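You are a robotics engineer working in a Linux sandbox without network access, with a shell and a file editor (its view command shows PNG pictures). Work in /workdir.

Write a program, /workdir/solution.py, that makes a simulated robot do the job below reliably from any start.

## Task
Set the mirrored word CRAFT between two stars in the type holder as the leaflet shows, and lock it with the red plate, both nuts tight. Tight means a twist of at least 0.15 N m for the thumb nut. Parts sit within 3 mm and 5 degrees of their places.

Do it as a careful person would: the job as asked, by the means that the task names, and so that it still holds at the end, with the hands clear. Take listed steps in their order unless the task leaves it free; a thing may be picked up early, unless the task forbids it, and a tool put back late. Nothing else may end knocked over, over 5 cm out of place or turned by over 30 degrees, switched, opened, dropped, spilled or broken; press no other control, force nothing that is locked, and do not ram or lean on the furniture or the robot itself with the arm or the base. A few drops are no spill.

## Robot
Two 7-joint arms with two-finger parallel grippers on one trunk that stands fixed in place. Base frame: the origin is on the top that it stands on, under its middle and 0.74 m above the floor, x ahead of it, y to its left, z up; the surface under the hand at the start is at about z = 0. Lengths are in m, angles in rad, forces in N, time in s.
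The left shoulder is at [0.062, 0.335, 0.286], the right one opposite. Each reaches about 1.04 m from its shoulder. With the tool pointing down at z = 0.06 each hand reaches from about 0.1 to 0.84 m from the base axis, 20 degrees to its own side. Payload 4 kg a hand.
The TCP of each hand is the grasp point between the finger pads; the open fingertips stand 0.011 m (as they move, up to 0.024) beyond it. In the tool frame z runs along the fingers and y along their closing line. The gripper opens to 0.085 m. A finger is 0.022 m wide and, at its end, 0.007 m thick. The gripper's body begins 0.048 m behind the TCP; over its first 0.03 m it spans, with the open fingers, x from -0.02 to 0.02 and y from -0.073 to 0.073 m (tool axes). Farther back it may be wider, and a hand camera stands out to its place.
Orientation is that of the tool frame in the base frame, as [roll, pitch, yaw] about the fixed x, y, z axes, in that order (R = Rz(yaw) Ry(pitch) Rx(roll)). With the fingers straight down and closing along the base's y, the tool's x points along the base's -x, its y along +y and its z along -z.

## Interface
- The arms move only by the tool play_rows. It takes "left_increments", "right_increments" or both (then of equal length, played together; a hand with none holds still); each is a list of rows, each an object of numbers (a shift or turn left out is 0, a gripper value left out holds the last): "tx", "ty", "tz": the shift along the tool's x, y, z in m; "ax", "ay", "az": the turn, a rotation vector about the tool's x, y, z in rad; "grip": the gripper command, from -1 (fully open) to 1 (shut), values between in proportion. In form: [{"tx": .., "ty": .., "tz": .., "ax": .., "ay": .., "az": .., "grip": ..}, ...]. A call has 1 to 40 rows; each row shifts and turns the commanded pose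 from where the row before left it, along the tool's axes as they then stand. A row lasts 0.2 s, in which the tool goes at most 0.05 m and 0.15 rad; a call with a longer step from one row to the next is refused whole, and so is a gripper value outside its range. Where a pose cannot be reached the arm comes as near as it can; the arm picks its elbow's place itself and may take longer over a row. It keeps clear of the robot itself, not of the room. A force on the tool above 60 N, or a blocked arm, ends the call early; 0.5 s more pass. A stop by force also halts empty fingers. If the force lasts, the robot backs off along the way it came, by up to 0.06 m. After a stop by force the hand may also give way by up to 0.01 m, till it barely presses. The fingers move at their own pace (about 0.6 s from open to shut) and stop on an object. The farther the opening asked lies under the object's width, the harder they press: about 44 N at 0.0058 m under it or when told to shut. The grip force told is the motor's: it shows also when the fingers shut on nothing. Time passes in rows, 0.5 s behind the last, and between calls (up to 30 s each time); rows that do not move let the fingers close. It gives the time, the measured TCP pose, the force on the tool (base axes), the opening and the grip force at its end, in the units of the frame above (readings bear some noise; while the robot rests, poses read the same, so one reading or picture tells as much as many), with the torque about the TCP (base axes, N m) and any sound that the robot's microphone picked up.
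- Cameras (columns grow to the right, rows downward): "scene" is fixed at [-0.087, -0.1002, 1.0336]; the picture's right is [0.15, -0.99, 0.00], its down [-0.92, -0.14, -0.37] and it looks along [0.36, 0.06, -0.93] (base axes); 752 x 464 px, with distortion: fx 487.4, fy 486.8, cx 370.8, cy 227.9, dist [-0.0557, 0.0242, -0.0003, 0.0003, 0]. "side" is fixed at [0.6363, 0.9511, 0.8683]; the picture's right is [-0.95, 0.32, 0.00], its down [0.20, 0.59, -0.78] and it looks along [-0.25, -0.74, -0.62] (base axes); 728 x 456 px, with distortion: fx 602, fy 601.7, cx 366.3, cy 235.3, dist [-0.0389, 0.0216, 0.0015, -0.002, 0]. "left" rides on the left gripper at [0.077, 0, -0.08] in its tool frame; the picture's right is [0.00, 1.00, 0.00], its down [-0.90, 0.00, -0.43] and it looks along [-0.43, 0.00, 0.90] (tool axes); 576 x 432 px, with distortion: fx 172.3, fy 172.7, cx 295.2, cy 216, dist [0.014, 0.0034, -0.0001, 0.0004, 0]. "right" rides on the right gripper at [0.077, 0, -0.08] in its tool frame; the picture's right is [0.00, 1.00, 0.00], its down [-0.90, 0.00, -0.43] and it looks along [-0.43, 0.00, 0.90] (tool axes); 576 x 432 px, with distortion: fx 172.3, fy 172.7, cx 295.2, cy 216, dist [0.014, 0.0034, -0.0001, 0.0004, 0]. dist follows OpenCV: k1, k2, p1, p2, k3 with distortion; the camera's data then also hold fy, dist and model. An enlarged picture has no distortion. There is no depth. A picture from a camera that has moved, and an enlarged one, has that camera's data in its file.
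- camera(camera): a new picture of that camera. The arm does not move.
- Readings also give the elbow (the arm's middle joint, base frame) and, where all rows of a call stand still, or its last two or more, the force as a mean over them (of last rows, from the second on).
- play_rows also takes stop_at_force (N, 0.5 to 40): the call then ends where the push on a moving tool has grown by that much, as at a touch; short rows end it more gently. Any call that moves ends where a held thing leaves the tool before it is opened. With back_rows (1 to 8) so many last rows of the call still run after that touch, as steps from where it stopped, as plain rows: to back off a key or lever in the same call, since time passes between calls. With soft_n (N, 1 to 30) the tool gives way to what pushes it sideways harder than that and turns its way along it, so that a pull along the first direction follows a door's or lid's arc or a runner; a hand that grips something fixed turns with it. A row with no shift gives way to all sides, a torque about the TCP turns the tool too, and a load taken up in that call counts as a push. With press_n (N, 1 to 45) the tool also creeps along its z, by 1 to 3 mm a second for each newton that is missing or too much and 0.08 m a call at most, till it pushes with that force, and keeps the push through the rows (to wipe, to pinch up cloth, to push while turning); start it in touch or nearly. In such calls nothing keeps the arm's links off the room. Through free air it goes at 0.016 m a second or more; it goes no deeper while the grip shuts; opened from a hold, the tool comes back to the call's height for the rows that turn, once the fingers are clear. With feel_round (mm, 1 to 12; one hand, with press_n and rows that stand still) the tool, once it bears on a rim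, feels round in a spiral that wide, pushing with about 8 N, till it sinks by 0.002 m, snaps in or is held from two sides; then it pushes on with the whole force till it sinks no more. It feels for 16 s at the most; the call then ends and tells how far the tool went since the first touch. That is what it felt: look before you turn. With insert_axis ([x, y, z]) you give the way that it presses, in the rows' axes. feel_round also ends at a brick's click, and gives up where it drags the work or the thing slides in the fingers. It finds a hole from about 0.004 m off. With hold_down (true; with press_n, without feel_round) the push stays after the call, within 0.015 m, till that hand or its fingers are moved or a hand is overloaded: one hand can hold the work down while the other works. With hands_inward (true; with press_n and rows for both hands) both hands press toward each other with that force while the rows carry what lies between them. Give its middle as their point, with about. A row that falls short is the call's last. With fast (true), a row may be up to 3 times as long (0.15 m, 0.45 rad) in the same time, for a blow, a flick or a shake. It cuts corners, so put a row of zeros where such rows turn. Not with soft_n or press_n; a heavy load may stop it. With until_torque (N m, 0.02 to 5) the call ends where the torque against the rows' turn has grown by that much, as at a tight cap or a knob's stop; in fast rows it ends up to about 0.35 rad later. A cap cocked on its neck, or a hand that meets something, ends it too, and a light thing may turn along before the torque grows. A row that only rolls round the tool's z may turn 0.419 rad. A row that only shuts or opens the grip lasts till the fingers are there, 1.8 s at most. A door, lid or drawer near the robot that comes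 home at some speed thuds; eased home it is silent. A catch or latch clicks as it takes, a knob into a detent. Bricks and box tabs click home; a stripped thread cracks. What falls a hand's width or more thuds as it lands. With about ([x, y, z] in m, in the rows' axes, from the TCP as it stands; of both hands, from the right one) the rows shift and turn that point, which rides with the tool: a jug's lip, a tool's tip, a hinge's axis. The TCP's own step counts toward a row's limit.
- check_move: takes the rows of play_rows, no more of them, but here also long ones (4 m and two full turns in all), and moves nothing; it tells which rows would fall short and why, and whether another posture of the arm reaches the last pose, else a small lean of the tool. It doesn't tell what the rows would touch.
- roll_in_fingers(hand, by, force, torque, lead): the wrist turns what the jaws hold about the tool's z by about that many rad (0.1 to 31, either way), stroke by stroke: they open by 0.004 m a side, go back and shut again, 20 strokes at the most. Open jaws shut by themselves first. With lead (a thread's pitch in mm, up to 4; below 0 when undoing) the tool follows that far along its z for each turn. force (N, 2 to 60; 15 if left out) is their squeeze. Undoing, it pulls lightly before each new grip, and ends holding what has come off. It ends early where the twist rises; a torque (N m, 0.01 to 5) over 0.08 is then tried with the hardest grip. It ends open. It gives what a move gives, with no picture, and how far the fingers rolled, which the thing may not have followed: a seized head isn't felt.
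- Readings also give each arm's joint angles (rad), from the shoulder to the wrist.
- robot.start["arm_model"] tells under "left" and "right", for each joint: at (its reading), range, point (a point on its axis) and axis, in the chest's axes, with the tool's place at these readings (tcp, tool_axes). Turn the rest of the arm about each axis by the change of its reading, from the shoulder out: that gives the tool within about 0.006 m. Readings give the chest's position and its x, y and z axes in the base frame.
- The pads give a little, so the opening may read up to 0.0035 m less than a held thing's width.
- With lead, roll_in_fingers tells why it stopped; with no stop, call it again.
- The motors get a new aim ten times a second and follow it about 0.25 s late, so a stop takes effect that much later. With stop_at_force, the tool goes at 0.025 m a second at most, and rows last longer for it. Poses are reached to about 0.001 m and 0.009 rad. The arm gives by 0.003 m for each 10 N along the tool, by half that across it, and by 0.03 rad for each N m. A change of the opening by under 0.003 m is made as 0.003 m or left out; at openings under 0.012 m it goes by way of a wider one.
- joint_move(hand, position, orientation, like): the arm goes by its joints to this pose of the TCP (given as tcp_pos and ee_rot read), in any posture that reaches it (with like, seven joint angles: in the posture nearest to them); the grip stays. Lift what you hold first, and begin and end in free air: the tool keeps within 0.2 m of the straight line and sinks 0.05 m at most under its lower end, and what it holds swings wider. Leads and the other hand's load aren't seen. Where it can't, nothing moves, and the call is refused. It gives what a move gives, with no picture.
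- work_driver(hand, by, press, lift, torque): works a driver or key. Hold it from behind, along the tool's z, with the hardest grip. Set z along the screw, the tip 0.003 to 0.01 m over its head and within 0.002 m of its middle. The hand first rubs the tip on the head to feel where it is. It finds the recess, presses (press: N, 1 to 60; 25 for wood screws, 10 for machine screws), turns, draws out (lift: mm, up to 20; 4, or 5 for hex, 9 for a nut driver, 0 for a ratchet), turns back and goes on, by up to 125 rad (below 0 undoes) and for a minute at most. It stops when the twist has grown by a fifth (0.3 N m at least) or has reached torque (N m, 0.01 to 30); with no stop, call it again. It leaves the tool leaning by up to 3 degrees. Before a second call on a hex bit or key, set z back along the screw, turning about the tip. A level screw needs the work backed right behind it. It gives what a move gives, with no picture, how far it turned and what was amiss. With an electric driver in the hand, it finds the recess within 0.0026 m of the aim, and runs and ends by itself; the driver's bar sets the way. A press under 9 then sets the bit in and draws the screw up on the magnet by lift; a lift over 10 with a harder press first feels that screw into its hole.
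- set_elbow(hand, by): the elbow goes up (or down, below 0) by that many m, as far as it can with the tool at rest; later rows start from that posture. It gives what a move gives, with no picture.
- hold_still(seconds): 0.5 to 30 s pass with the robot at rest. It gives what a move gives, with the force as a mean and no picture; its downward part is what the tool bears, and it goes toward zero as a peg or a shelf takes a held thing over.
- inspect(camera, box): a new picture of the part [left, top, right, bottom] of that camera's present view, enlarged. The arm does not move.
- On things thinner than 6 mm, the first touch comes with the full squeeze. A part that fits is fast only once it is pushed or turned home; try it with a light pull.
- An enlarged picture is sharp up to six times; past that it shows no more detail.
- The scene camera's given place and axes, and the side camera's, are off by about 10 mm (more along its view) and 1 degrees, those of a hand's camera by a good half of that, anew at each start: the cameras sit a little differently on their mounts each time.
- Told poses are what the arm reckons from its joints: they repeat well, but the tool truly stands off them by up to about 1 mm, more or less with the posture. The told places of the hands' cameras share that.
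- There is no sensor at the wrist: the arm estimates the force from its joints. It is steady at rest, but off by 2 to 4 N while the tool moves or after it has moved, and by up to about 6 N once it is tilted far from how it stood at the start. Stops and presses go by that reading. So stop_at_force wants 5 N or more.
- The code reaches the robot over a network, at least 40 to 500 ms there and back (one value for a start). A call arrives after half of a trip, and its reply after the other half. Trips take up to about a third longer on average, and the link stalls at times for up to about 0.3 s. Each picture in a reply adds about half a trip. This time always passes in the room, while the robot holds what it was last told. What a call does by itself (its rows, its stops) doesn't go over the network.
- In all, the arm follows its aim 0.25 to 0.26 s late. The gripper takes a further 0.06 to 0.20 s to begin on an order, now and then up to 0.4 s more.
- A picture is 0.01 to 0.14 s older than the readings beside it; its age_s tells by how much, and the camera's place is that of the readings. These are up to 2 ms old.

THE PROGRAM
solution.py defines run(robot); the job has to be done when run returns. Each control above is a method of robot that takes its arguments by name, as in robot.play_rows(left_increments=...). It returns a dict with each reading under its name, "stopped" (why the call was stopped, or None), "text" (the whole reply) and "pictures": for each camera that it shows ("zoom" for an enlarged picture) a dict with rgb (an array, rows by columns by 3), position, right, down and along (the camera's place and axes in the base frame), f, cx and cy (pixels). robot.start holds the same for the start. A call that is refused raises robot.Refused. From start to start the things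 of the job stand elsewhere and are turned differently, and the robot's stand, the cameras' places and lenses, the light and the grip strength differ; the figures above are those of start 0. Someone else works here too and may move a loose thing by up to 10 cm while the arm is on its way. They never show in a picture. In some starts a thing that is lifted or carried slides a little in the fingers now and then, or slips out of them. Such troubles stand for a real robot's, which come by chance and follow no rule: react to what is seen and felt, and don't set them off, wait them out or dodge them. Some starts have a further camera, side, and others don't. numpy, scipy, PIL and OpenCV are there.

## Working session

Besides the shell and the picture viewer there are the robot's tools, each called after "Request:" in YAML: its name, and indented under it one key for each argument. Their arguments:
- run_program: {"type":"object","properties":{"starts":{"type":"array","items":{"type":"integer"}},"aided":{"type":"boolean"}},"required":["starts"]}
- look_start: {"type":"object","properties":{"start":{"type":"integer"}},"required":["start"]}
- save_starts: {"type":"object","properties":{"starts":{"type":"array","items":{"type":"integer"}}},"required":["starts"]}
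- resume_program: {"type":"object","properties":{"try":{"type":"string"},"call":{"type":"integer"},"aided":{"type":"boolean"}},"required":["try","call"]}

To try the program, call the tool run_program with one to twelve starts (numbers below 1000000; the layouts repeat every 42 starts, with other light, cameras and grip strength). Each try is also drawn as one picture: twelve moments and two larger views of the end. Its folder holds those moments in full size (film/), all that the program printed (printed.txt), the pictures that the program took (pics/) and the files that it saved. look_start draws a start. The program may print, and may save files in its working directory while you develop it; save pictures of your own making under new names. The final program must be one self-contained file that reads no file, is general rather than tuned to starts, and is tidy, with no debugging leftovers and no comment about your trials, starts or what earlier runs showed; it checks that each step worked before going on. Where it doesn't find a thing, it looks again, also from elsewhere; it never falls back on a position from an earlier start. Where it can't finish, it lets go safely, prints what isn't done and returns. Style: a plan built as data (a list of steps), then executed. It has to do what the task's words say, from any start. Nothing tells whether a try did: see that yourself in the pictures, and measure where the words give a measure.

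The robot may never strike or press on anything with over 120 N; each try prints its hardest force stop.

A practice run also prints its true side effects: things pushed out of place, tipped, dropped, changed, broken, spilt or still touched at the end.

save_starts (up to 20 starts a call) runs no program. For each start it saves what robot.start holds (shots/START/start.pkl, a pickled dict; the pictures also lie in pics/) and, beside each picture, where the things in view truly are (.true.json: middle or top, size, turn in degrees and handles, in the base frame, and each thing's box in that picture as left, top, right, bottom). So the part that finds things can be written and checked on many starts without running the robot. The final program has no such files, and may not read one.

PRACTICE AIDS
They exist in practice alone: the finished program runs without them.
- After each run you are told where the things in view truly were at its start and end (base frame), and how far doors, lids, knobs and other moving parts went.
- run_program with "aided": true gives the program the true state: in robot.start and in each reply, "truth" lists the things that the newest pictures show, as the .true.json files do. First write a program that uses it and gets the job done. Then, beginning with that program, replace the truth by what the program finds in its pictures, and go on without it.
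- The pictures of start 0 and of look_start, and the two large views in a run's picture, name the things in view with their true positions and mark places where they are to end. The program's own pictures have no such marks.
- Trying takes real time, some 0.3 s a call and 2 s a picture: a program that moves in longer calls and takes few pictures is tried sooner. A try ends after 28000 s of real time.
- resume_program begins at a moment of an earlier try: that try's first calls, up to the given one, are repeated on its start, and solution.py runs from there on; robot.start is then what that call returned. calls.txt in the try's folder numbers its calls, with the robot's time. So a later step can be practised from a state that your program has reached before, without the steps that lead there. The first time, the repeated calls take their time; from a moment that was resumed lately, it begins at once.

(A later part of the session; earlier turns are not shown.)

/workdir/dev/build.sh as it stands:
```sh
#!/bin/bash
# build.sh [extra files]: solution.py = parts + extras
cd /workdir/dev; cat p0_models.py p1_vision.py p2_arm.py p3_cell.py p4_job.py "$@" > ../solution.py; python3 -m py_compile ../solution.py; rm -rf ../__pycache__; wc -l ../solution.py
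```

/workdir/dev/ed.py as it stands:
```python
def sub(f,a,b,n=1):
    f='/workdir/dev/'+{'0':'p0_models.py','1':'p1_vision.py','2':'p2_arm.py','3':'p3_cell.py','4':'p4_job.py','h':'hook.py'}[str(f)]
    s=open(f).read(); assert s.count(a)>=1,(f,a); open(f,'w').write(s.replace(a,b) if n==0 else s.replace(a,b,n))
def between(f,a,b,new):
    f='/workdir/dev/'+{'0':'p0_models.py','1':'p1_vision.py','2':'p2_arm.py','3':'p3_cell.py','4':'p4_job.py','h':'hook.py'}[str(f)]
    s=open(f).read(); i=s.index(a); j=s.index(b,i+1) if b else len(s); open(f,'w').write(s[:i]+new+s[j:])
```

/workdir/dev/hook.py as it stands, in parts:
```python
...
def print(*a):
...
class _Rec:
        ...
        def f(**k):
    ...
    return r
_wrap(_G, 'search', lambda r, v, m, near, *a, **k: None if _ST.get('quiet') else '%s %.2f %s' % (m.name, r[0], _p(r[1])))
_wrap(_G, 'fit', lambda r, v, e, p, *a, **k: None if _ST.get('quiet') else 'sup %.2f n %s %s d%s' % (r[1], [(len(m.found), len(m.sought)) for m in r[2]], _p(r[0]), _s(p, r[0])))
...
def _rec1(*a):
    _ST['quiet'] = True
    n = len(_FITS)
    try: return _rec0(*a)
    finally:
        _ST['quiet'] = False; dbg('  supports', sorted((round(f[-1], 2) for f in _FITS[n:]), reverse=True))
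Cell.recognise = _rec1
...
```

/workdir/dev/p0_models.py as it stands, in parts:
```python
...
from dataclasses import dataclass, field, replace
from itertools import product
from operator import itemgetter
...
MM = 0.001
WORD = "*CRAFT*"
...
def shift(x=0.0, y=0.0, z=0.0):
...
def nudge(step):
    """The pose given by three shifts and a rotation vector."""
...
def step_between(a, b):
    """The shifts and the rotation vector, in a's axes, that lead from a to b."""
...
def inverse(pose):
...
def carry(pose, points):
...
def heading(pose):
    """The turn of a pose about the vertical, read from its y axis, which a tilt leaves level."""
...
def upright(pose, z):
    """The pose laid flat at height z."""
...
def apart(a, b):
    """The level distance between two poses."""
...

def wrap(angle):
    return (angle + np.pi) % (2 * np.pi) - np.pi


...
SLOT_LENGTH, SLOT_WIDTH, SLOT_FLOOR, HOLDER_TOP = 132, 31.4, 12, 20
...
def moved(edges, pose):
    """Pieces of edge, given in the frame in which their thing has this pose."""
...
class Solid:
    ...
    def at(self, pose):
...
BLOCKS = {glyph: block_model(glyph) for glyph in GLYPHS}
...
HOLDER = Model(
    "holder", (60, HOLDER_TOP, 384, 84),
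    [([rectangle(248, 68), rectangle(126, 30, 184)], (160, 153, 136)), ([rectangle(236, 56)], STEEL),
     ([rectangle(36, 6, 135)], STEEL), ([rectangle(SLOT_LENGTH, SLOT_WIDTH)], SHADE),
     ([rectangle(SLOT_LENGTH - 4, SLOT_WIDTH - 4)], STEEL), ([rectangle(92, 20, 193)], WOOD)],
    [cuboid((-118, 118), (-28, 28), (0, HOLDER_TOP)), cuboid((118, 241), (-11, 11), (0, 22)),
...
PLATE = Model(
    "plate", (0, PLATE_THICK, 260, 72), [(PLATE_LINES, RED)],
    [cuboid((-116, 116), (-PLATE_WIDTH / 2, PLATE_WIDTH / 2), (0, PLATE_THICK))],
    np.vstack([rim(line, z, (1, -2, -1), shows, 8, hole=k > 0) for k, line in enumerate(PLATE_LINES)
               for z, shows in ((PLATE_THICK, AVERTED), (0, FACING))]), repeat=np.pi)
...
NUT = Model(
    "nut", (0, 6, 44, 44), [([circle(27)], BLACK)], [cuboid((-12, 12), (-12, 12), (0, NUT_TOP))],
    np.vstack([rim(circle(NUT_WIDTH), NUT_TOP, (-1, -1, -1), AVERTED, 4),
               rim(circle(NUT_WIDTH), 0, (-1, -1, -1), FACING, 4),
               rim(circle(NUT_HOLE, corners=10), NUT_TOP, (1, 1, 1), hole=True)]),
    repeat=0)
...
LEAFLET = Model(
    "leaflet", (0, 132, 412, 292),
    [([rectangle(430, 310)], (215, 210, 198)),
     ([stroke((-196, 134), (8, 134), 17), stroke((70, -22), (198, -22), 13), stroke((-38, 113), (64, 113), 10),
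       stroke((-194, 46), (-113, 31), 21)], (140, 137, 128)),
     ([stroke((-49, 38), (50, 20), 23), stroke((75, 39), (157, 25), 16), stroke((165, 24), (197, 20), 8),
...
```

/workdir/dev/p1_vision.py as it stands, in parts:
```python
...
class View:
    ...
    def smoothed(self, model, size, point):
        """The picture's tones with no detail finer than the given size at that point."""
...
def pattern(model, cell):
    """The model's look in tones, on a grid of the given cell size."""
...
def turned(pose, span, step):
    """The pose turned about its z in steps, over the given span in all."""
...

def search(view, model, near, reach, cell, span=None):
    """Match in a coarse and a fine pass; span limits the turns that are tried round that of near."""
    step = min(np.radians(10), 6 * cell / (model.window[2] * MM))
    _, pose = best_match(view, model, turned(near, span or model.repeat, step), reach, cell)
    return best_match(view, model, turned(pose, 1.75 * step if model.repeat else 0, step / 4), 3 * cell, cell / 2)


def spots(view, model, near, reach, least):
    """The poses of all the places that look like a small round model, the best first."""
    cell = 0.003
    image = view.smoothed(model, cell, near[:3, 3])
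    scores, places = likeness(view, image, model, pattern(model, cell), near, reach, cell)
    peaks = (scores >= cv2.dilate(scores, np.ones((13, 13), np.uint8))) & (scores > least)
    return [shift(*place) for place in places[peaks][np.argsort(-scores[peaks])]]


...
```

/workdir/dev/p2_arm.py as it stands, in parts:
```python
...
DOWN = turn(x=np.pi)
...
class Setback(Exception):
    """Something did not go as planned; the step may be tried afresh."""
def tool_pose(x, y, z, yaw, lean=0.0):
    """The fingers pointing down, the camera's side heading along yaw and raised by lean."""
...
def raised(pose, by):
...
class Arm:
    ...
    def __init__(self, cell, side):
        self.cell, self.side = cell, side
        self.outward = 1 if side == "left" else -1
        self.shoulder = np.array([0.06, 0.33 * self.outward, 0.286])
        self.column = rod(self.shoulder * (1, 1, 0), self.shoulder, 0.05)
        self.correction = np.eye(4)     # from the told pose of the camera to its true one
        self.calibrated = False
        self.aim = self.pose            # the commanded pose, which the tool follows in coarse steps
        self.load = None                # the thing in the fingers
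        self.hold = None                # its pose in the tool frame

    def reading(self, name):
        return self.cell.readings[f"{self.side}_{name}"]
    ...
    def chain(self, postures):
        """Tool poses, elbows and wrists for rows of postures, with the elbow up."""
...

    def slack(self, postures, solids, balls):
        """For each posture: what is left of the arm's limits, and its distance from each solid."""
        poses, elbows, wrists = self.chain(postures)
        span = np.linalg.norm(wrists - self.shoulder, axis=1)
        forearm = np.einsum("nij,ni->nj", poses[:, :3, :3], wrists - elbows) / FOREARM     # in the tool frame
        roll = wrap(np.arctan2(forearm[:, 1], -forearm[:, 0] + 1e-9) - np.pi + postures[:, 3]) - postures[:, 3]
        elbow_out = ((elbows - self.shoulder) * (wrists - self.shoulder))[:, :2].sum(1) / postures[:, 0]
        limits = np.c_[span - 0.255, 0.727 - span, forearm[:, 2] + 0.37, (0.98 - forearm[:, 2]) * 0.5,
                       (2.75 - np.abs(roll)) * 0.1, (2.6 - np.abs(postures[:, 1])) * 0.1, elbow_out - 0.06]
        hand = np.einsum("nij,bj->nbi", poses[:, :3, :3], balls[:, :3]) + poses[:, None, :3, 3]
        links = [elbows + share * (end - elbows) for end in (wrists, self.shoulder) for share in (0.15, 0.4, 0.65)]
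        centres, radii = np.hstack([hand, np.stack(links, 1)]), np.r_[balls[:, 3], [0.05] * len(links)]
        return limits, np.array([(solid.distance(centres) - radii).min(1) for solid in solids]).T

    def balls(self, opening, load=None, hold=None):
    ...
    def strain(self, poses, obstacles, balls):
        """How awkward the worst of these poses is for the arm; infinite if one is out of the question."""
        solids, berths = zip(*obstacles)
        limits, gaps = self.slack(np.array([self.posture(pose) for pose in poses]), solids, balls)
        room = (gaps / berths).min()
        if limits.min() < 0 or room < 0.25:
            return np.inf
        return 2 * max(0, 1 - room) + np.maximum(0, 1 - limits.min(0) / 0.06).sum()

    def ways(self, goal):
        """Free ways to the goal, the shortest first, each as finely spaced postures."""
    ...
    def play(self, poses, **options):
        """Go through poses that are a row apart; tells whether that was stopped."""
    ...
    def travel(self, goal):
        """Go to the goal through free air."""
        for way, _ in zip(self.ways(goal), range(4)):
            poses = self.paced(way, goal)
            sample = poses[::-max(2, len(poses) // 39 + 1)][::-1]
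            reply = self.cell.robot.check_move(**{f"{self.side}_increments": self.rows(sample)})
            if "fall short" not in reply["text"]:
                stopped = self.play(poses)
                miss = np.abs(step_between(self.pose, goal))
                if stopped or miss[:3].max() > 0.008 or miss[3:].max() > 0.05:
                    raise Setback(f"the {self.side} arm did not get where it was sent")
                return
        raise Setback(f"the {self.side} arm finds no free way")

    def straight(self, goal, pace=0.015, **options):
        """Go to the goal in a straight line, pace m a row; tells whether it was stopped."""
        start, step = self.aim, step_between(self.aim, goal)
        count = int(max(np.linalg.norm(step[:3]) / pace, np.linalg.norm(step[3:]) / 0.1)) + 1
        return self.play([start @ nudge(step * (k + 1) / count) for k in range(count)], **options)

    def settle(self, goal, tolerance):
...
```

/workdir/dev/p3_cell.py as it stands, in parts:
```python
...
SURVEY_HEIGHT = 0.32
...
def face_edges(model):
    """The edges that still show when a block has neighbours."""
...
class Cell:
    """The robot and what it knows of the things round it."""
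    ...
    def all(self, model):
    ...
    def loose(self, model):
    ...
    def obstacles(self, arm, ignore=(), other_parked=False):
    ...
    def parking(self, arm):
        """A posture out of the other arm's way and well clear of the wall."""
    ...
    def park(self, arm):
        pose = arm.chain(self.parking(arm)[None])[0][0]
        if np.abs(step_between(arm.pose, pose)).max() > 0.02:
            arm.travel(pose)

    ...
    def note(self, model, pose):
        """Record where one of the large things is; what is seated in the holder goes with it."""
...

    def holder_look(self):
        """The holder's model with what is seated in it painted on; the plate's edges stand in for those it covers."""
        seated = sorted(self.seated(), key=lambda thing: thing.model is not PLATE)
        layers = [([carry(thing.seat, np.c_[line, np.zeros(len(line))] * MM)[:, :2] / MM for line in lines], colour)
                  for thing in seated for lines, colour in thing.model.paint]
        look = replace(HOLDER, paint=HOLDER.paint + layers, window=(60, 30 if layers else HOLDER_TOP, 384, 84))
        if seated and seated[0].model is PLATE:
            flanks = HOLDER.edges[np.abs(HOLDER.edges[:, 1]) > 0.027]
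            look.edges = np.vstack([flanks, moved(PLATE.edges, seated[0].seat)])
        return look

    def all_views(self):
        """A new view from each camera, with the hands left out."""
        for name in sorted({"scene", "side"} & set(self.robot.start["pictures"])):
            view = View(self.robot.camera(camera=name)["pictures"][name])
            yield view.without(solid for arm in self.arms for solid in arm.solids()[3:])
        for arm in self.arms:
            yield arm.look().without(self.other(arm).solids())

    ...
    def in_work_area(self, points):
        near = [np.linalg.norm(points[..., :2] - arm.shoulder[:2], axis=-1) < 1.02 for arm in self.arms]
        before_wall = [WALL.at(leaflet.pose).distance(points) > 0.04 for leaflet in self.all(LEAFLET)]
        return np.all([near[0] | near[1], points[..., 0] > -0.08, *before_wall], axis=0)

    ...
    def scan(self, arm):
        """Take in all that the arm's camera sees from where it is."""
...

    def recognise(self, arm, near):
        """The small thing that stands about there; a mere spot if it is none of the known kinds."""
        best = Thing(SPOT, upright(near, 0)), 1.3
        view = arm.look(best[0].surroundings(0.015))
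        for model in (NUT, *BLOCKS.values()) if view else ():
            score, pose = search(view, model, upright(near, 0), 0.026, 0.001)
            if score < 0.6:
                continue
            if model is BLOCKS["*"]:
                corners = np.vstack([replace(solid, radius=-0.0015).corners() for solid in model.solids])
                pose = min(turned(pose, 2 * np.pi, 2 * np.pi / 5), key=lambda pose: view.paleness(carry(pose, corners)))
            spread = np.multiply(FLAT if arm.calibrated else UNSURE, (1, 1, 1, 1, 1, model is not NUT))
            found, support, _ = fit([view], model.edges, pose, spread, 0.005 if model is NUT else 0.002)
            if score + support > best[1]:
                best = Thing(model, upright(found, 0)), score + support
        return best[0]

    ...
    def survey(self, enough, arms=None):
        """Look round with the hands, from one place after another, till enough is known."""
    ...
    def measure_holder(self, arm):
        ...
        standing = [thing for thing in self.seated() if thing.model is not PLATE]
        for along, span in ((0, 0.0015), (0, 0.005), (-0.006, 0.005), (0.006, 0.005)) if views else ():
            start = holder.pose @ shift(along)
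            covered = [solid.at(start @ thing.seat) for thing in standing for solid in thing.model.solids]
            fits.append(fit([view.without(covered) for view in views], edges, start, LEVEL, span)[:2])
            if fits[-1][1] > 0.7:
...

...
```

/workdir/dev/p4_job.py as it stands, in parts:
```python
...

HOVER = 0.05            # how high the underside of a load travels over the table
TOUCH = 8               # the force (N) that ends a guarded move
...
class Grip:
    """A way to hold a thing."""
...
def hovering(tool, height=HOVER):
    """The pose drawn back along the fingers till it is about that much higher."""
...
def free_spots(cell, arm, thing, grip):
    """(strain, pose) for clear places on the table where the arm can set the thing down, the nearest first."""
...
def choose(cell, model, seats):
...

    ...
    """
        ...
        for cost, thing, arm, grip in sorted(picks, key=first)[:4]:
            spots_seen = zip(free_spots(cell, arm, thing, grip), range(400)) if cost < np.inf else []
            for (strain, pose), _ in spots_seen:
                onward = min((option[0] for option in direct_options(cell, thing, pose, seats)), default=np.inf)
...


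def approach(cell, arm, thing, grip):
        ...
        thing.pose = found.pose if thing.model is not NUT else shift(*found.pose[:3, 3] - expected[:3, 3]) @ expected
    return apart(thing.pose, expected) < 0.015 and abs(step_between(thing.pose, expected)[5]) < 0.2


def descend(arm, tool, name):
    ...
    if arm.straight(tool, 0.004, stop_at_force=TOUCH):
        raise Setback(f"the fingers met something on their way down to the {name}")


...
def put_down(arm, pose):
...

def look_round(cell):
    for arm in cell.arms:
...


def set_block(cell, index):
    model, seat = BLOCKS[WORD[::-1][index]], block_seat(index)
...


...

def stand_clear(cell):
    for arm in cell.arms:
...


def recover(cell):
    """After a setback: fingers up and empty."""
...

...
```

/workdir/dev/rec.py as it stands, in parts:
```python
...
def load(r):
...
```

View /workdir/v/a.png

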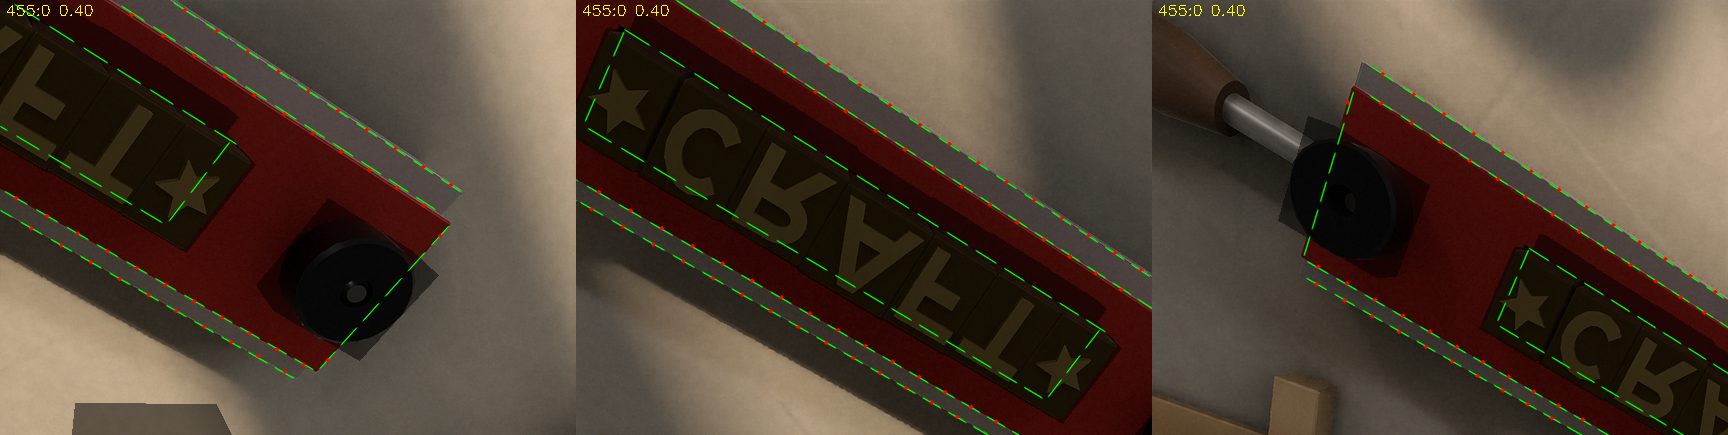

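```bash
cd /workdir/dev; python3 - <<'E'
import sys; sys.path.insert(0,'.')
from ed import *
# holder with the plate on
between(3,"    def holder_look(self):","    def all_views(",'''    def holder_look(self):
        """The holder's model with what is seated in it painted on; plate and glyphs stand in for covered edges."""
        seated = sorted(self.seated(), key=lambda thing: thing.model is not PLATE)
        layers = [([carry(thing.seat, np.c_[line, np.zeros(len(line))] * MM)[:, :2] / MM for line in lines], colour)
                  for thing in seated for lines, colour in thing.model.paint]
        look = replace(HOLDER, paint=HOLDER.paint + layers, window=(60, 30 if layers else HOLDER_TOP, 384, 84))
        if seated and seated[0].model is PLATE:
            flanks = HOLDER.edges[np.abs(HOLDER.edges[:, 1]) > 0.027]
            outline = PLATE.edges[(np.abs(PLATE.edges[:, :2]) > (0.1, 0.02)).any(1)]
            glyphs = [moved(face_edges(thing.model), thing.seat) for thing in seated if thing.model.name in BLOCKS]
            look.edges = np.vstack([flanks, moved(outline, seated[0].seat), *glyphs])
        return look

''')
sub(3,'''        for along, span in ((0, 0.0015), (0, 0.005), (-0.006, 0.005), (0.006, 0.005)) if views else ():
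            start = holder.pose @ shift(along)
            covered = [solid.at(start @ thing.seat) for thing in standing for solid in thing.model.solids]
''','''        covering = [thing for thing in standing if thing.model is NUT or self.loose(PLATE) == self.all(PLATE)]
        for along, span in ((0, 0.0015), (0, 0.005), (-0.006, 0.005), (0.006, 0.005)) if views else ():
            start = holder.pose @ shift(along)
            covered = [solid.at(start @ thing.seat) for thing in covering for solid in thing.model.solids]
''')
# mishaps
sub(2,'''        self.hold = None                # its pose in the tool frame
''','''        self.hold = None                # its pose in the tool frame
        self.mishaps = []               # poses that it failed to get to
''')
sub(2,'''        if limits.min() < 0 or room < 0.25:
            return np.inf
        return 2 * max(0, 1 - room) + np.maximum(0, 1 - limits.min(0) / 0.06).sum()
''','''        failures = sum(any(near(mishap, pose, 0.03, 0.2) for pose in poses) for mishap in self.mishaps)
        if limits.min() < 0 or room < 0.25 or failures > 1:
            return np.inf
        return 2 * max(0, 1 - room) + np.maximum(0, 1 - limits.min(0) / 0.06).sum() + 3 * failures

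    def failure(self, goal, what):
        """The setback to raise when a goal is not got to; such poses are shunned from then on."""
        self.mishaps.append(goal)
        return Setback(f"the {self.side} arm {what}")
''')
sub(0,'''def wrap(angle):''','''def near(a, b, length, angle):
    step = step_between(a, b)
    return np.linalg.norm(step[:3]) < length and np.linalg.norm(step[3:]) < angle


def wrap(angle):''')
sub(2,'''                stopped = self.play(poses)
                miss = np.abs(step_between(self.pose, goal))
                if stopped or miss[:3].max() > 0.008 or miss[3:].max() > 0.05:
                    raise Setback(f"the {self.side} arm did not get where it was sent")
                return
        raise Setback(f"the {self.side} arm finds no free way")
''','''                if self.play(poses) or not near(self.pose, goal, 0.01, 0.06):
                    raise self.failure(goal, "did not get where it was sent")
                return
        raise self.failure(goal, "finds no free way")
''')
sub(2,'''        return self.play([start @ nudge(step * (k + 1) / count) for k in range(count)], **options)
''','''        stopped = self.play([start @ nudge(step * (k + 1) / count) for k in range(count)], **options)
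        if not stopped and not near(self.pose, goal, 0.005, 0.06):
            raise self.failure(goal, "falls short")
        return stopped
''')
sub(4,'''raise Setback(f"the fingers met something on their way down to the {name}")''','''raise arm.failure(tool, f"met something on its way down to the {name}")''')
sub(4,"return apart(thing.pose, expected) < 0.015 and abs(step_between(thing.pose, expected)[5]) < 0.2","return near(thing.pose, expected, 0.015, 0.2)")
sub(3,"if np.abs(step_between(arm.pose, pose)).max() > 0.02:","if not near(arm.pose, pose, 0.02, 0.03):")
for part,old in ((1,"def search(view, model, near,"),):
    pass
sub(1,'''def search(view, model, near, reach, cell, span=None):
    """Match in a coarse and a fine pass; span limits the turns that are tried round that of near."""''','''def search(view, model, guess, reach, cell, span=None):
    """Match in a coarse and a fine pass; span limits the turns that are tried round that of the guess."""''')
sub(1,"turned(near, span or model.repeat, step)","turned(guess, span or model.repeat, step)")
sub(1,"def spots(view, model, near, reach, least):","def spots(view, model, middle, reach, least):")
sub(1,"view.smoothed(model, cell, near[:3, 3])","view.smoothed(model, cell, middle[:3, 3])")
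sub(1,"pattern(model, cell), near, reach, cell)","pattern(model, cell), middle, reach, cell)")
sub(3,"def recognise(self, arm, near):","def recognise(self, arm, place):")
sub(3,"upright(near, 0)","upright(place, 0)",0)
sub(3,"near = [np.linalg.norm(points","in_reach = [np.linalg.norm(points")
sub(3,"near[0] | near[1]","in_reach[0] | in_reach[1]")
# steps
between(4,"def look_round(cell):","def set_block(",'''def locate_leaflet(cell):
    """The leaflet and the wall behind it are what the arms have to keep clear of."""
    for arm in cell.arms:
        arm.straight(raised(arm.pose, SURVEY_HEIGHT - arm.pose[2, 3]), 0.03)
    for bearing in (None, 0.2, -0.1, -0.4):
        for arm in cell.arms if bearing else ():
            arm.travel(arm.pose_at([0.4, bearing * arm.outward, SURVEY_HEIGHT, 0, 0.3]))
        score, pose = max(map(cell.find_leaflet, cell.all_views()), key=first)
        if score > 0.42:
            return cell.note(LEAFLET, pose)
    raise Setback("the leaflet cannot be found")


def locate_parts(cell):
    needed = [BLOCKS[glyph] for glyph in WORD] + [HOLDER, PLATE, NUT, NUT]
    cell.survey(lambda: all(len(cell.all(model)) >= needed.count(model) for model in needed))


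''')
sub(2,'''    def slack(self''','''    def pose_at(self, posture):
        return self.chain(np.array([posture]))[0][0]

    def slack(self''')
sub(3,"pose = arm.chain(self.parking(arm)[None])[0][0]","pose = arm.pose_at(self.parking(arm))")
between(4,"def recover(cell):",None,'''def let_go(cell):
    """Get the fingers up and empty; a load is set down on a clear spot."""
    for arm in cell.arms:
        if not arm.load and arm.opening < 0.06:
            arm.grip(arm.opening + 0.012)
        if arm.pose[2, 3] < 0.08:
            arm.straight(hovering(arm.pose, 0.085 - arm.pose[2, 3]))
        if arm.load:
            grip = Grip(inverse(arm.hold), arm.opening, False, 0)
            places = islice(free_spots(cell, arm, arm.load, grip), 100)
            put_down(arm, min(places, key=first, default=(0, upright(arm.load.pose, 0)))[1])


def recover(cell):
    """After a setback, let go and take a fresh look from over the place."""
    let_go(cell)
    arm = cell.active
    if arm and arm.calibrated:
        above = tool_pose(*arm.pose[:2, 3], 0.22, heading(arm.pose @ DOWN))
        if arm.strain([above], cell.obstacles(arm), arm.balls(arm.opening)) < np.inf:
            arm.travel(above)
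            cell.scan(arm)


def stand_clear(cell):
    let_go(cell)
    for arm in sorted(cell.arms, key=lambda arm: arm is not cell.active):
        cell.park(arm)


PLAN = [
    ("find the leaflet", locate_leaflet),
    ("find the parts", locate_parts),
    *((f"set block {index + 1}, {glyph}", set_block, index) for index, glyph in enumerate(WORD[::-1])),
    ("lay the plate on", lay_plate),
    ("put a nut on the stud at the free end", start_nut, -1),
    ("tighten the nut at the free end", tighten_nut, -1),
    ("put a nut on the stud at the handle", start_nut, 1),
    ("tighten the nut at the handle", tighten_nut, 1),
    ("take the hands away", stand_clear),
]


def carry_out(cell, title, action, *arguments):
    """Do a step, trying afresh after setbacks; tells whether it got done."""
    for attempt in range(ATTEMPTS):
        try:
            if attempt:
                recover(cell)
            action(cell, *arguments)
        except Setback as setback:
            print(f"Setback in '{title}': {setback}")
        else:
            print(f"Done: {title}")
            return True
    return False


def run(robot):
    cell = Cell(robot)
    for number, step in enumerate(PLAN):
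        if not carry_out(cell, *step):
            carry_out(cell, *PLAN[-1])
            print("Not done:", "; ".join(title for title, *_ in PLAN[number:-1] or PLAN[-1:]))
            return
''')
between(4,"def stand_clear(cell):","def let_go(","")
sub(4,"HOVER = 0.05 ","ATTEMPTS = 5            # for each step\nHOVER = 0.05 ")
sub(0,"import product","import islice, product")
sub(4,"spots_seen = zip(free_spots(cell, arm, thing, grip), range(400)) if cost < np.inf else []\n            for (strain, pose), _ in spots_seen:","for strain, pose in islice(free_spots(cell, arm, thing, grip), 400) if cost < np.inf else ():")
sub(2,"for way, _ in zip(self.ways(goal), range(4)):","for way in islice(self.ways(goal), 4):")
sub('h',"sorted((round(f[-1], 2) for","sorted((round(float(f[-1]), 2) for")
sub('h',"lambda r, v, m, near,","lambda r, v, m, guess,")
E
./build.sh hook.py; grep -n "near" p*.py | head -30; python3 t5.py 1 5
```

```text
1673 ../solution.py
p0_models.py:69:def near(a, b, length, angle):
p2_arm.py:157:        failures = sum(any(near(mishap, pose, 0.03, 0.2) for pose in poses) for mishap in self.mishaps)
p2_arm.py:233:                if self.play(poses) or not near(self.pose, goal, 0.01, 0.06):
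p2_arm.py:243:        if not stopped and not near(self.pose, goal, 0.005, 0.06):
p3_cell.py:104:        if not near(arm.pose, pose, 0.02, 0.03):
p4_job.py:93:    """(strain, pose) for clear places on the table where the arm can set the thing down, the nearest first."""
p4_job.py:143:    return near(thing.pose, expected, 0.015, 0.2)
1 *:r T:r(0.0,1.2) F:r A:l[-15]>r R:l C:r[31]>r *:l[-24]>r plate:r nut:r nut:l 2s
5 *:l T:r F:r[24]>r A:l[15]>l R:l C:l *:l plate:l nut:l nut:r 1s
```

Request:
run_program:
  starts: [3,4,6,7,8,9,10,11]

```text
start 3: the program ran to its end; ended at 1388 s after 591 calls; force stops 0; side effects: none; picture: runs/024_start3/film.png
truly, at the start (base frame, m): type holder middle [0.27, 0.039, 0.019], turned -90.0 degrees; star type block middle [0.169, 0.368, 0.014], turned -159.0 degrees; letter t type block middle [0.43, 0.123, 0.014], turned -178.0 degrees; letter f type block middle [0.417, 0.225, 0.014], turned -160.0 degrees; letter a type block middle [0.139, 0.035, 0.014], turned -19.0 degrees; letter r type block middle [0.065, 0.072, 0.014], turned -74.0 degrees; letter c type block middle [0.223, 0.268, 0.014], turned -85.0 degrees; star type block middle [0.354, 0.08, 0.014], turned 178.0 degrees; keeper plate middle [0.379, -0.084, 0.015], turned -107.0 degrees; thumb nut middle [0.186, -0.004, 0.006], turned -84.0 degrees; thumb nut middle [0.286, -0.216, 0.006], turned -80.0 degrees; leaflet middle [0.589, 0.127, 0.133], turned -99.0 degrees; letter l type block middle [0.34, 0.37, 0.014], turned -87.0 degrees; letter k type block middle [0.27, 0.31, 0.014], turned -93.0 degrees; plate rest middle [0.379, -0.084, 0.006], turned -107.0 degrees
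truly, at the end (base frame, m): type holder middle [0.27, 0.039, 0.019], turned -90.0 degrees; star type block middle [0.27, 0.045, 0.026], turned -90.0 degrees; letter t type block middle [0.27, 0.14, 0.026], turned -90.0 degrees; letter f type block middle [0.27, 0.123, 0.026], turned -90.0 degrees; letter a type block middle [0.27, 0.103, 0.026], turned -90.0 degrees; letter r type block middle [0.269, 0.082, 0.026], turned -90.0 degrees; letter c type block middle [0.269, 0.063, 0.026], turned -90.0 degrees; star type block middle [0.27, 0.157, 0.026], turned -90.0 degrees; keeper plate middle [0.27, 0.1, 0.023], turned -90.0 degrees; thumb nut middle [0.27, 0.202, 0.032], turned -158.0 degrees; thumb nut middle [0.286, -0.216, 0.006], turned -80.0 degrees; letter l type block middle [0.34, 0.37, 0.014], turned -87.0 degrees; letter k type block middle [0.27, 0.31, 0.014], turned -93.0 degrees; washi tape middle [0.685, -0.55, 0.008], turned -79.0 degrees
Done: find the leaflet
Done: find the parts
Done: set block 1, *
Done: set block 2, T
Done: set block 3, F
Done: set block 4, A
Done: set block 5, R
Done: set block 6, C
Setback in 'set block 7, *': the right arm falls short
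Setback in 'set block 7, *': the right arm falls short
Done: set block 7, *
Done: lay the plate on
Done: put a nut on the stud at the free end
Setback in 'tighten the nut at the free end': the nut does not get tight
Setback in 'tighten the nut at the free end': the nut does not get tight
Setback in 'tighten the nut at the free end': the nut does not get tight
Setback in 'tighten the nut at the free end': the nut does not get tight
Setback in 'tighten the nut at the free end': the nut does not get tight
Done: take the hands away
Not done: tighten the nut at the free end; put a nut on the stud at the handle; tighten the nut at the handle
real time 1346, sim 1388, calls 591, pictures 127

start 4: the program ran to its end; ended at 894 s after 531 calls; force stops 0; side effects: none; picture: runs/024_start4/film.png
truly, at the start (base frame, m): type holder middle [0.279, -0.052, 0.019], turned -86.0 degrees; star type block middle [0.364, 0.076, 0.014], turned -166.0 degrees; letter t type block middle [0.441, 0.284, 0.014], turned 115.0 degrees; letter f type block middle [0.361, -0.023, 0.014], turned -5.0 degrees; letter a type block middle [0.064, 0.133, 0.014], turned 75.0 degrees; letter r type block middle [0.12, 0.018, 0.014], turned -175.0 degrees; letter c type block middle [0.12, 0.255, 0.014], turned 88.0 degrees; star type block middle [0.206, 0.187, 0.014], turned 76.0 degrees; keeper plate middle [0.409, -0.184, 0.015], turned -106.0 degrees; thumb nut middle [0.092, -0.104, 0.006], turned -96.0 degrees; thumb nut middle [0.194, -0.119, 0.006], turned -117.0 degrees; leaflet middle [0.616, -0.023, 0.133], turned -81.0 degrees; plate rest middle [0.409, -0.184, 0.006], turned -106.0 degrees; letter l type block middle [0.34, 0.27, 0.014], turned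 -87.0 degrees; letter k type block middle [0.27, 0.21, 0.014], turned -93.0 degrees
truly, at the end (base frame, m): type holder middle [0.28, -0.052, 0.019], turned -86.0 degrees; star type block middle [0.271, 0.065, 0.026], turned -86.0 degrees; letter t type block middle [0.272, 0.048, 0.026], turned -86.0 degrees; letter f type block middle [0.274, 0.031, 0.026], turned -86.0 degrees; letter a type block middle [0.275, 0.012, 0.026], turned -86.0 degrees; letter r type block middle [0.277, -0.009, 0.026], turned -86.0 degrees; letter c type block middle [0.279, -0.029, 0.026], turned -86.0 degrees; star type block middle [0.28, -0.047, 0.026], turned -86.0 degrees; keeper plate middle [0.276, 0.009, 0.023], turned -86.0 degrees; thumb nut middle [0.268, 0.11, 0.032], turned 161.0 degrees; thumb nut middle [0.283, -0.093, 0.032], turned 141.0 degrees; letter l type block middle [0.34, 0.27, 0.014], turned -87.0 degrees; eraser middle [0.67, -0.5, 0.006], turned -104.0 degrees; washi tape middle [0.685, -0.65, 0.008], turned -79.0 degrees; letter k type block middle [0.27, 0.21, 0.014], turned -93.0 degrees
Done: find the leaflet
Done: find the parts
Done: set block 1, *
Done: set block 2, T
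Done: set block 3, F
Setback in 'set block 4, A': no way is found to bring the A to its place
Done: set block 4, A
Done: set block 5, R
Done: set block 6, C
Done: set block 7, *
Done: lay the plate on
Done: put a nut on the stud at the free end
Done: tighten the nut at the free end
Done: put a nut on the stud at the handle
Done: tighten the nut at the handle
Done: take the hands away
real time 866, sim 894, calls 531, pictures 118

start 6: the program ran to its end; ended at 858 s after 492 calls; force stops 0; side effects: none; picture: runs/024_start6/film.png
truly, at the start (base frame, m): type holder middle [0.524, 0.005, 0.019], turned -6.0 degrees; star type block middle [0.464, -0.105, 0.014], turned 85.0 degrees; letter t type block middle [0.195, 0.147, 0.014], turned -169.0 degrees; letter f type block middle [0.525, 0.127, 0.014], turned 110.0 degrees; letter a type block middle [0.462, -0.155, 0.014], turned 32.0 degrees; letter r type block middle [0.372, 0.194, 0.014], turned -31.0 degrees; letter c type block middle [0.412, -0.227, 0.014], turned 8.0 degrees; star type block middle [0.159, 0.211, 0.014], turned 154.0 degrees; keeper plate middle [0.767, 0.123, 0.015], turned 11.0 degrees; thumb nut middle [0.595, -0.124, 0.006], turned 98.0 degrees; thumb nut middle [0.713, -0.15, 0.006], turned 36.0 degrees; leaflet middle [0.378, 0.368, 0.133], turned -2.0 degrees; letter k type block middle [0.29, 0.02, 0.014], turned -3.0 degrees; letter l type block middle [0.23, 0.09, 0.014], turned 3.0 degrees
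truly, at the end (base frame, m): type holder middle [0.522, 0.001, 0.019], turned -7.0 degrees; star type block middle [0.405, 0.016, 0.026], turned -7.0 degrees; letter t type block middle [0.421, 0.013, 0.026], turned -7.0 degrees; letter f type block middle [0.439, 0.012, 0.026], turned -7.0 degrees; letter a type block middle [0.458, 0.009, 0.026], turned -7.0 degrees; letter r type block middle [0.479, 0.006, 0.026], turned -7.0 degrees; letter c type block middle [0.498, 0.004, 0.026], turned -7.0 degrees; star type block middle [0.516, 0.002, 0.026], turned -7.0 degrees; keeper plate middle [0.461, 0.009, 0.023], turned -7.0 degrees; thumb nut middle [0.36, 0.021, 0.032], turned 80.0 degrees; thumb nut middle [0.562, -0.004, 0.032], turned 17.0 degrees; leaflet middle [0.378, 0.368, 0.133], turned -2.0 degrees
Done: find the leaflet
Done: find the parts
Done: set block 1, *
Done: set block 2, T
Done: set block 3, F
Done: set block 4, A
Done: set block 5, R
Done: set block 6, C
Done: set block 7, *
Done: lay the plate on
Done: put a nut on the stud at the free end
Done: tighten the nut at the free end
Done: put a nut on the stud at the handle
Done: tighten the nut at the handle
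Done: take the hands away
real time 902, sim 858, calls 492, pictures 118

start 7: the program ran to its end; ended at 769 s after 525 calls; force stops 0; side effects: none; picture: runs/024_start7/film.png
truly, at the start (base frame, m): type holder middle [0.334, -0.004, 0.019], turned -87.0 degrees; star type block middle [0.172, 0.239, 0.014], turned 87.0 degrees; letter t type block middle [0.528, 0.352, 0.014], turned -93.0 degrees; letter f type block middle [0.214, 0.051, 0.014], turned -55.0 degrees; letter a type block middle [0.528, 0.131, 0.014], turned 152.0 degrees; letter r type block middle [0.503, 0.237, 0.014], turned 90.0 degrees; letter c type block middle [0.407, 0.172, 0.014], turned 0.0 degrees; star type block middle [0.48, 0.37, 0.014], turned -45.0 degrees; keeper plate middle [0.463, -0.119, 0.015], turned -74.0 degrees; thumb nut middle [0.127, -0.021, 0.006], turned 97.0 degrees; thumb nut middle [0.123, -0.081, 0.006], turned -121.0 degrees; letter l type block middle [0.39, 0.32, 0.014], turned -87.0 degrees; plate rest middle [0.463, -0.119, 0.006], turned -74.0 degrees; letter k type block middle [0.32, 0.26, 0.014], turned -93.0 degrees; leaflet middle [0.686, 0.14, 0.133], turned -93.0 degrees
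truly, at the end (base frame, m): type holder middle [0.334, -0.004, 0.019], turned -87.0 degrees; star type block middle [0.333, 0.0, 0.026], turned -87.0 degrees; letter t type block middle [0.328, 0.097, 0.026], turned -87.0 degrees; letter f type block middle [0.329, 0.079, 0.026], turned -87.0 degrees; letter a type block middle [0.33, 0.06, 0.026], turned -87.0 degrees; letter r type block middle [0.331, 0.039, 0.026], turned -86.0 degrees; letter c type block middle [0.332, 0.019, 0.026], turned -85.0 degrees; star type block middle [0.327, 0.114, 0.026], turned -87.0 degrees; keeper plate middle [0.33, 0.057, 0.023], turned -87.0 degrees; thumb nut middle [0.336, -0.045, 0.032], turned -4.0 degrees; thumb nut middle [0.325, 0.159, 0.032], turned -12.0 degrees; letter l type block middle [0.39, 0.32, 0.014], turned -87.0 degrees; letter k type block middle [0.32, 0.26, 0.014], turned -93.0 degrees
Done: find the leaflet
Setback in 'find the parts': block R is no longer where it was
Done: find the parts
Done: set block 1, *
Done: set block 2, T
Setback in 'set block 3, F': no way is found to bring the F to its place
Done: set block 3, F
Done: set block 4, A
Done: set block 5, R
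Done: set block 6, C
Done: set block 7, *
Done: lay the plate on
Done: put a nut on the stud at the free end
Done: tighten the nut at the free end
Done: put a nut on the stud at the handle
Done: tighten the nut at the handle
Done: take the hands away
real time 789, sim 768, calls 525, pictures 124

start 8: the program ran to its end; ended at 790 s after 519 calls; force stops 0; side effects: none; picture: runs/024_start8/film.png
truly, at the start (base frame, m): type holder middle [0.468, -0.023, 0.019], turned 87.0 degrees; star type block middle [0.604, -0.014, 0.014], turned -128.0 degrees; letter t type block middle [0.81, -0.137, 0.014], turned -77.0 degrees; letter f type block middle [0.798, 0.108, 0.014], turned -133.0 degrees; letter a type block middle [0.599, 0.105, 0.014], turned -126.0 degrees; letter r type block middle [0.718, 0.097, 0.014], turned 165.0 degrees; letter c type block middle [0.765, 0.216, 0.014], turned 92.0 degrees; star type block middle [0.629, -0.15, 0.014], turned -122.0 degrees; keeper plate middle [0.296, -0.111, 0.015], turned -160.0 degrees; thumb nut middle [0.327, 0.125, 0.006], turned 176.0 degrees; thumb nut middle [0.325, 0.176, 0.006], turned 46.0 degrees; leaflet middle [0.428, -0.347, 0.133], turned 179.0 degrees; plate rest middle [0.296, -0.111, 0.006], turned -160.0 degrees; letter k type block middle [0.71, -0.02, 0.014], turned 177.0 degrees; letter l type block middle [0.77, -0.09, 0.014], turned -177.0 degrees
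truly, at the end (base frame, m): type holder middle [0.468, -0.023, 0.019], turned 87.0 degrees; star type block middle [0.463, -0.141, 0.026], turned 87.0 degrees; letter t type block middle [0.464, -0.124, 0.026], turned 87.0 degrees; letter f type block middle [0.464, -0.106, 0.026], turned 87.0 degrees; letter a type block middle [0.465, -0.087, 0.026], turned 87.0 degrees; letter r type block middle [0.466, -0.066, 0.026], turned 87.0 degrees; letter c type block middle [0.467, -0.046, 0.026], turned 87.0 degrees; star type block middle [0.468, -0.027, 0.026], turned 87.0 degrees; keeper plate middle [0.465, -0.084, 0.023], turned 88.0 degrees; thumb nut middle [0.461, -0.186, 0.032], turned -112.0 degrees; thumb nut middle [0.47, 0.018, 0.032], turned 118.0 degrees; leaflet middle [0.428, -0.347, 0.133], turned 179.0 degrees; plate rest middle [0.296, -0.111, 0.006], turned -160.0 degrees
Done: find the leaflet
Done: find the parts
Done: set block 1, *
Done: set block 2, T
Done: set block 3, F
Done: set block 4, A
Done: set block 5, R
Done: set block 6, C
Done: set block 7, *
Done: lay the plate on
Done: put a nut on the stud at the free end
Done: tighten the nut at the free end
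Done: put a nut on the stud at the handle
Done: tighten the nut at the handle
Done: take the hands away
real time 812, sim 790, calls 519, pictures 118

start 9: the program ran to its end; ended at 109 s after 84 calls; force stops 0; side effects: none; picture: runs/024_start9/film.png
truly, at the start (base frame, m): type holder middle [0.33, -0.194, 0.019], turned -96.0 degrees; star type block middle [0.29, 0.027, 0.014], turned -65.0 degrees; letter t type block middle [0.568, 0.269, 0.014], turned 107.0 degrees; letter f type block middle [0.15, 0.142, 0.014], turned 7.0 degrees; letter a type block middle [0.348, 0.052, 0.014], turned 19.0 degrees; letter r type block middle [0.213, 0.082, 0.014], turned -133.0 degrees; letter c type block middle [0.247, -0.094, 0.014], turned -102.0 degrees; star type block middle [0.259, 0.176, 0.014], turned -75.0 degrees; keeper plate middle [0.457, -0.269, 0.015], turned -85.0 degrees; thumb nut middle [0.236, -0.256, 0.006], turned 14.0 degrees; thumb nut middle [0.194, -0.34, 0.006], turned -66.0 degrees; leaflet middle [0.635, 0.002, 0.133], turned -97.0 degrees; letter l type block middle [0.39, 0.17, 0.014], turned -87.0 degrees; letter k type block middle [0.32, 0.11, 0.014], turned -93.0 degrees; plate rest middle [0.457, -0.269, 0.006], turned -85.0 degrees
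truly, at the end (base frame, m): type holder middle [0.33, -0.194, 0.019], turned -96.0 degrees; star type block middle [0.29, 0.027, 0.014], turned -65.0 degrees; letter t type block middle [0.568, 0.269, 0.014], turned 107.0 degrees; letter f type block middle [0.15, 0.142, 0.014], turned 7.0 degrees; letter a type block middle [0.407, 0.012, 0.014], turned 24.0 degrees; letter r type block middle [0.213, 0.082, 0.014], turned -133.0 degrees; letter c type block middle [0.247, -0.094, 0.014], turned -102.0 degrees; star type block middle [0.259, 0.176, 0.014], turned -75.0 degrees; keeper plate middle [0.457, -0.269, 0.015], turned -85.0 degrees; thumb nut middle [0.236, -0.256, 0.006], turned 14.0 degrees; thumb nut middle [0.194, -0.34, 0.006], turned -66.0 degrees; plate rest middle [0.457, -0.269, 0.006], turned -85.0 degrees
Done: find the leaflet
Setback in 'find the parts': block A is no longer where it was
Setback in 'find the parts': the right arm finds no free way
Setback in 'find the parts': the right arm finds no free way
Setback in 'find the parts': the right arm finds no free way
Setback in 'find the parts': the right arm finds no free way
Done: take the hands away
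Not done: find the parts; set block 1, *; set block 2, T; set block 3, F; set block 4, A; set block 5, R; set block 6, C; set block 7, *; lay the plate on; put a nut on the stud at the free end; tighten the nut at the free end; put a nut on the stud at the handle; tighten the nut at the handle
real time 146, sim 108, calls 84, pictures 30

start 10: the program ran to its end; ended at 710 s after 506 calls; force stops 0; side effects: none; picture: runs/024_start10/film.png
truly, at the start (base frame, m): type holder middle [0.324, -0.113, 0.019], turned -88.0 degrees; star type block middle [0.477, 0.049, 0.014], turned 153.0 degrees; letter t type block middle [0.291, 0.186, 0.014], turned 106.0 degrees; letter f type block middle [0.235, 0.211, 0.014], turned -87.0 degrees; letter a type block middle [0.182, 0.076, 0.014], turned 128.0 degrees; letter r type block middle [0.113, 0.252, 0.014], turned -55.0 degrees; letter c type block middle [0.335, 0.129, 0.014], turned -170.0 degrees; star type block middle [0.467, 0.397, 0.014], turned 73.0 degrees; keeper plate middle [0.461, -0.185, 0.015], turned -65.0 degrees; thumb nut middle [0.182, -0.034, 0.006], turned 123.0 degrees; thumb nut middle [0.241, -0.218, 0.006], turned -84.0 degrees; leaflet middle [0.611, 0.195, 0.133], turned -88.0 degrees; plate rest middle [0.461, -0.185, 0.006], turned -65.0 degrees; letter k type block middle [0.32, 0.26, 0.014], turned -93.0 degrees; letter l type block middle [0.39, 0.32, 0.014], turned -87.0 degrees; eraser middle [0.72, -0.45, 0.006], turned -104.0 degrees
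truly, at the end (base frame, m): type holder middle [0.324, -0.112, 0.019], turned -88.0 degrees; star type block middle [0.319, 0.005, 0.026], turned -88.0 degrees; letter t type block middle [0.32, -0.012, 0.026], turned -88.0 degrees; letter f type block middle [0.321, -0.029, 0.026], turned -88.0 degrees; letter a type block middle [0.322, -0.049, 0.026], turned -88.0 degrees; letter r type block middle [0.323, -0.07, 0.026], turned -88.0 degrees; letter c type block middle [0.323, -0.09, 0.026], turned -87.0 degrees; star type block middle [0.324, -0.108, 0.026], turned -88.0 degrees; keeper plate middle [0.322, -0.051, 0.023], turned -88.0 degrees; thumb nut middle [0.326, -0.153, 0.032], turned -11.0 degrees; thumb nut middle [0.318, 0.051, 0.032], turned -120.0 degrees; letter l type block middle [0.39, 0.32, 0.014], turned -87.0 degrees; letter k type block middle [0.32, 0.26, 0.014], turned -93.0 degrees
Done: find the leaflet
Done: find the parts
Done: set block 1, *
Done: set block 2, T
Done: set block 3, F
Done: set block 4, A
Done: set block 5, R
Done: set block 6, C
Done: set block 7, *
Done: lay the plate on
Done: put a nut on the stud at the free end
Done: tighten the nut at the free end
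Done: put a nut on the stud at the handle
Done: tighten the nut at the handle
Done: take the hands away
real time 761, sim 710, calls 506, pictures 121

start 11: the program ran to its end; ended at 746 s after 480 calls; force stops 0; side effects: none; picture: runs/024_start11/film.png
truly, at the start (base frame, m): type holder middle [0.326, -0.162, 0.019], turned -88.0 degrees; star type block middle [0.238, -0.122, 0.014], turned -140.0 degrees; letter t type block middle [0.54, 0.198, 0.014], turned -79.0 degrees; letter f type block middle [0.146, 0.074, 0.014], turned 143.0 degrees; letter a type block middle [0.454, 0.001, 0.014], turned -174.0 degrees; letter r type block middle [0.176, -0.132, 0.014], turned 63.0 degrees; letter c type block middle [0.335, 0.24, 0.014], turned -117.0 degrees; star type block middle [0.19, 0.019, 0.014], turned -68.0 degrees; keeper plate middle [0.43, -0.32, 0.015], turned -90.0 degrees; thumb nut middle [0.225, -0.188, 0.006], turned -92.0 degrees; thumb nut middle [0.201, -0.242, 0.006], turned -51.0 degrees; letter l type block middle [0.39, 0.17, 0.014], turned -87.0 degrees; letter k type block middle [0.32, 0.11, 0.014], turned -93.0 degrees; leaflet middle [0.592, -0.104, 0.133], turned -93.0 degrees; plate rest middle [0.43, -0.32, 0.006], turned -90.0 degrees
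truly, at the end (base frame, m): type holder middle [0.325, -0.161, 0.019], turned -88.0 degrees; star type block middle [0.325, -0.156, 0.026], turned -88.0 degrees; letter t type block middle [0.322, -0.06, 0.026], turned -88.0 degrees; letter f type block middle [0.323, -0.078, 0.026], turned -88.0 degrees; letter a type block middle [0.323, -0.097, 0.026], turned -88.0 degrees; letter r type block middle [0.324, -0.118, 0.026], turned -88.0 degrees; letter c type block middle [0.324, -0.138, 0.026], turned -88.0 degrees; star type block middle [0.322, -0.043, 0.026], turned -88.0 degrees; keeper plate middle [0.323, -0.1, 0.023], turned -88.0 degrees; thumb nut middle [0.327, -0.202, 0.032], turned 168.0 degrees; thumb nut middle [0.32, 0.002, 0.032], turned -153.0 degrees; plate rest middle [0.43, -0.32, 0.006], turned -90.0 degrees
Done: find the leaflet
Done: find the parts
Done: set block 1, *
Done: set block 2, T
Done: set block 3, F
Done: set block 4, A
Done: set block 5, R
Done: set block 6, C
Done: set block 7, *
Done: lay the plate on
Done: put a nut on the stud at the free end
Done: tighten the nut at the free end
Done: put a nut on the stud at the handle
Done: tighten the nut at the handle
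Done: take the hands away
real time 758, sim 746, calls 480, pictures 114
```

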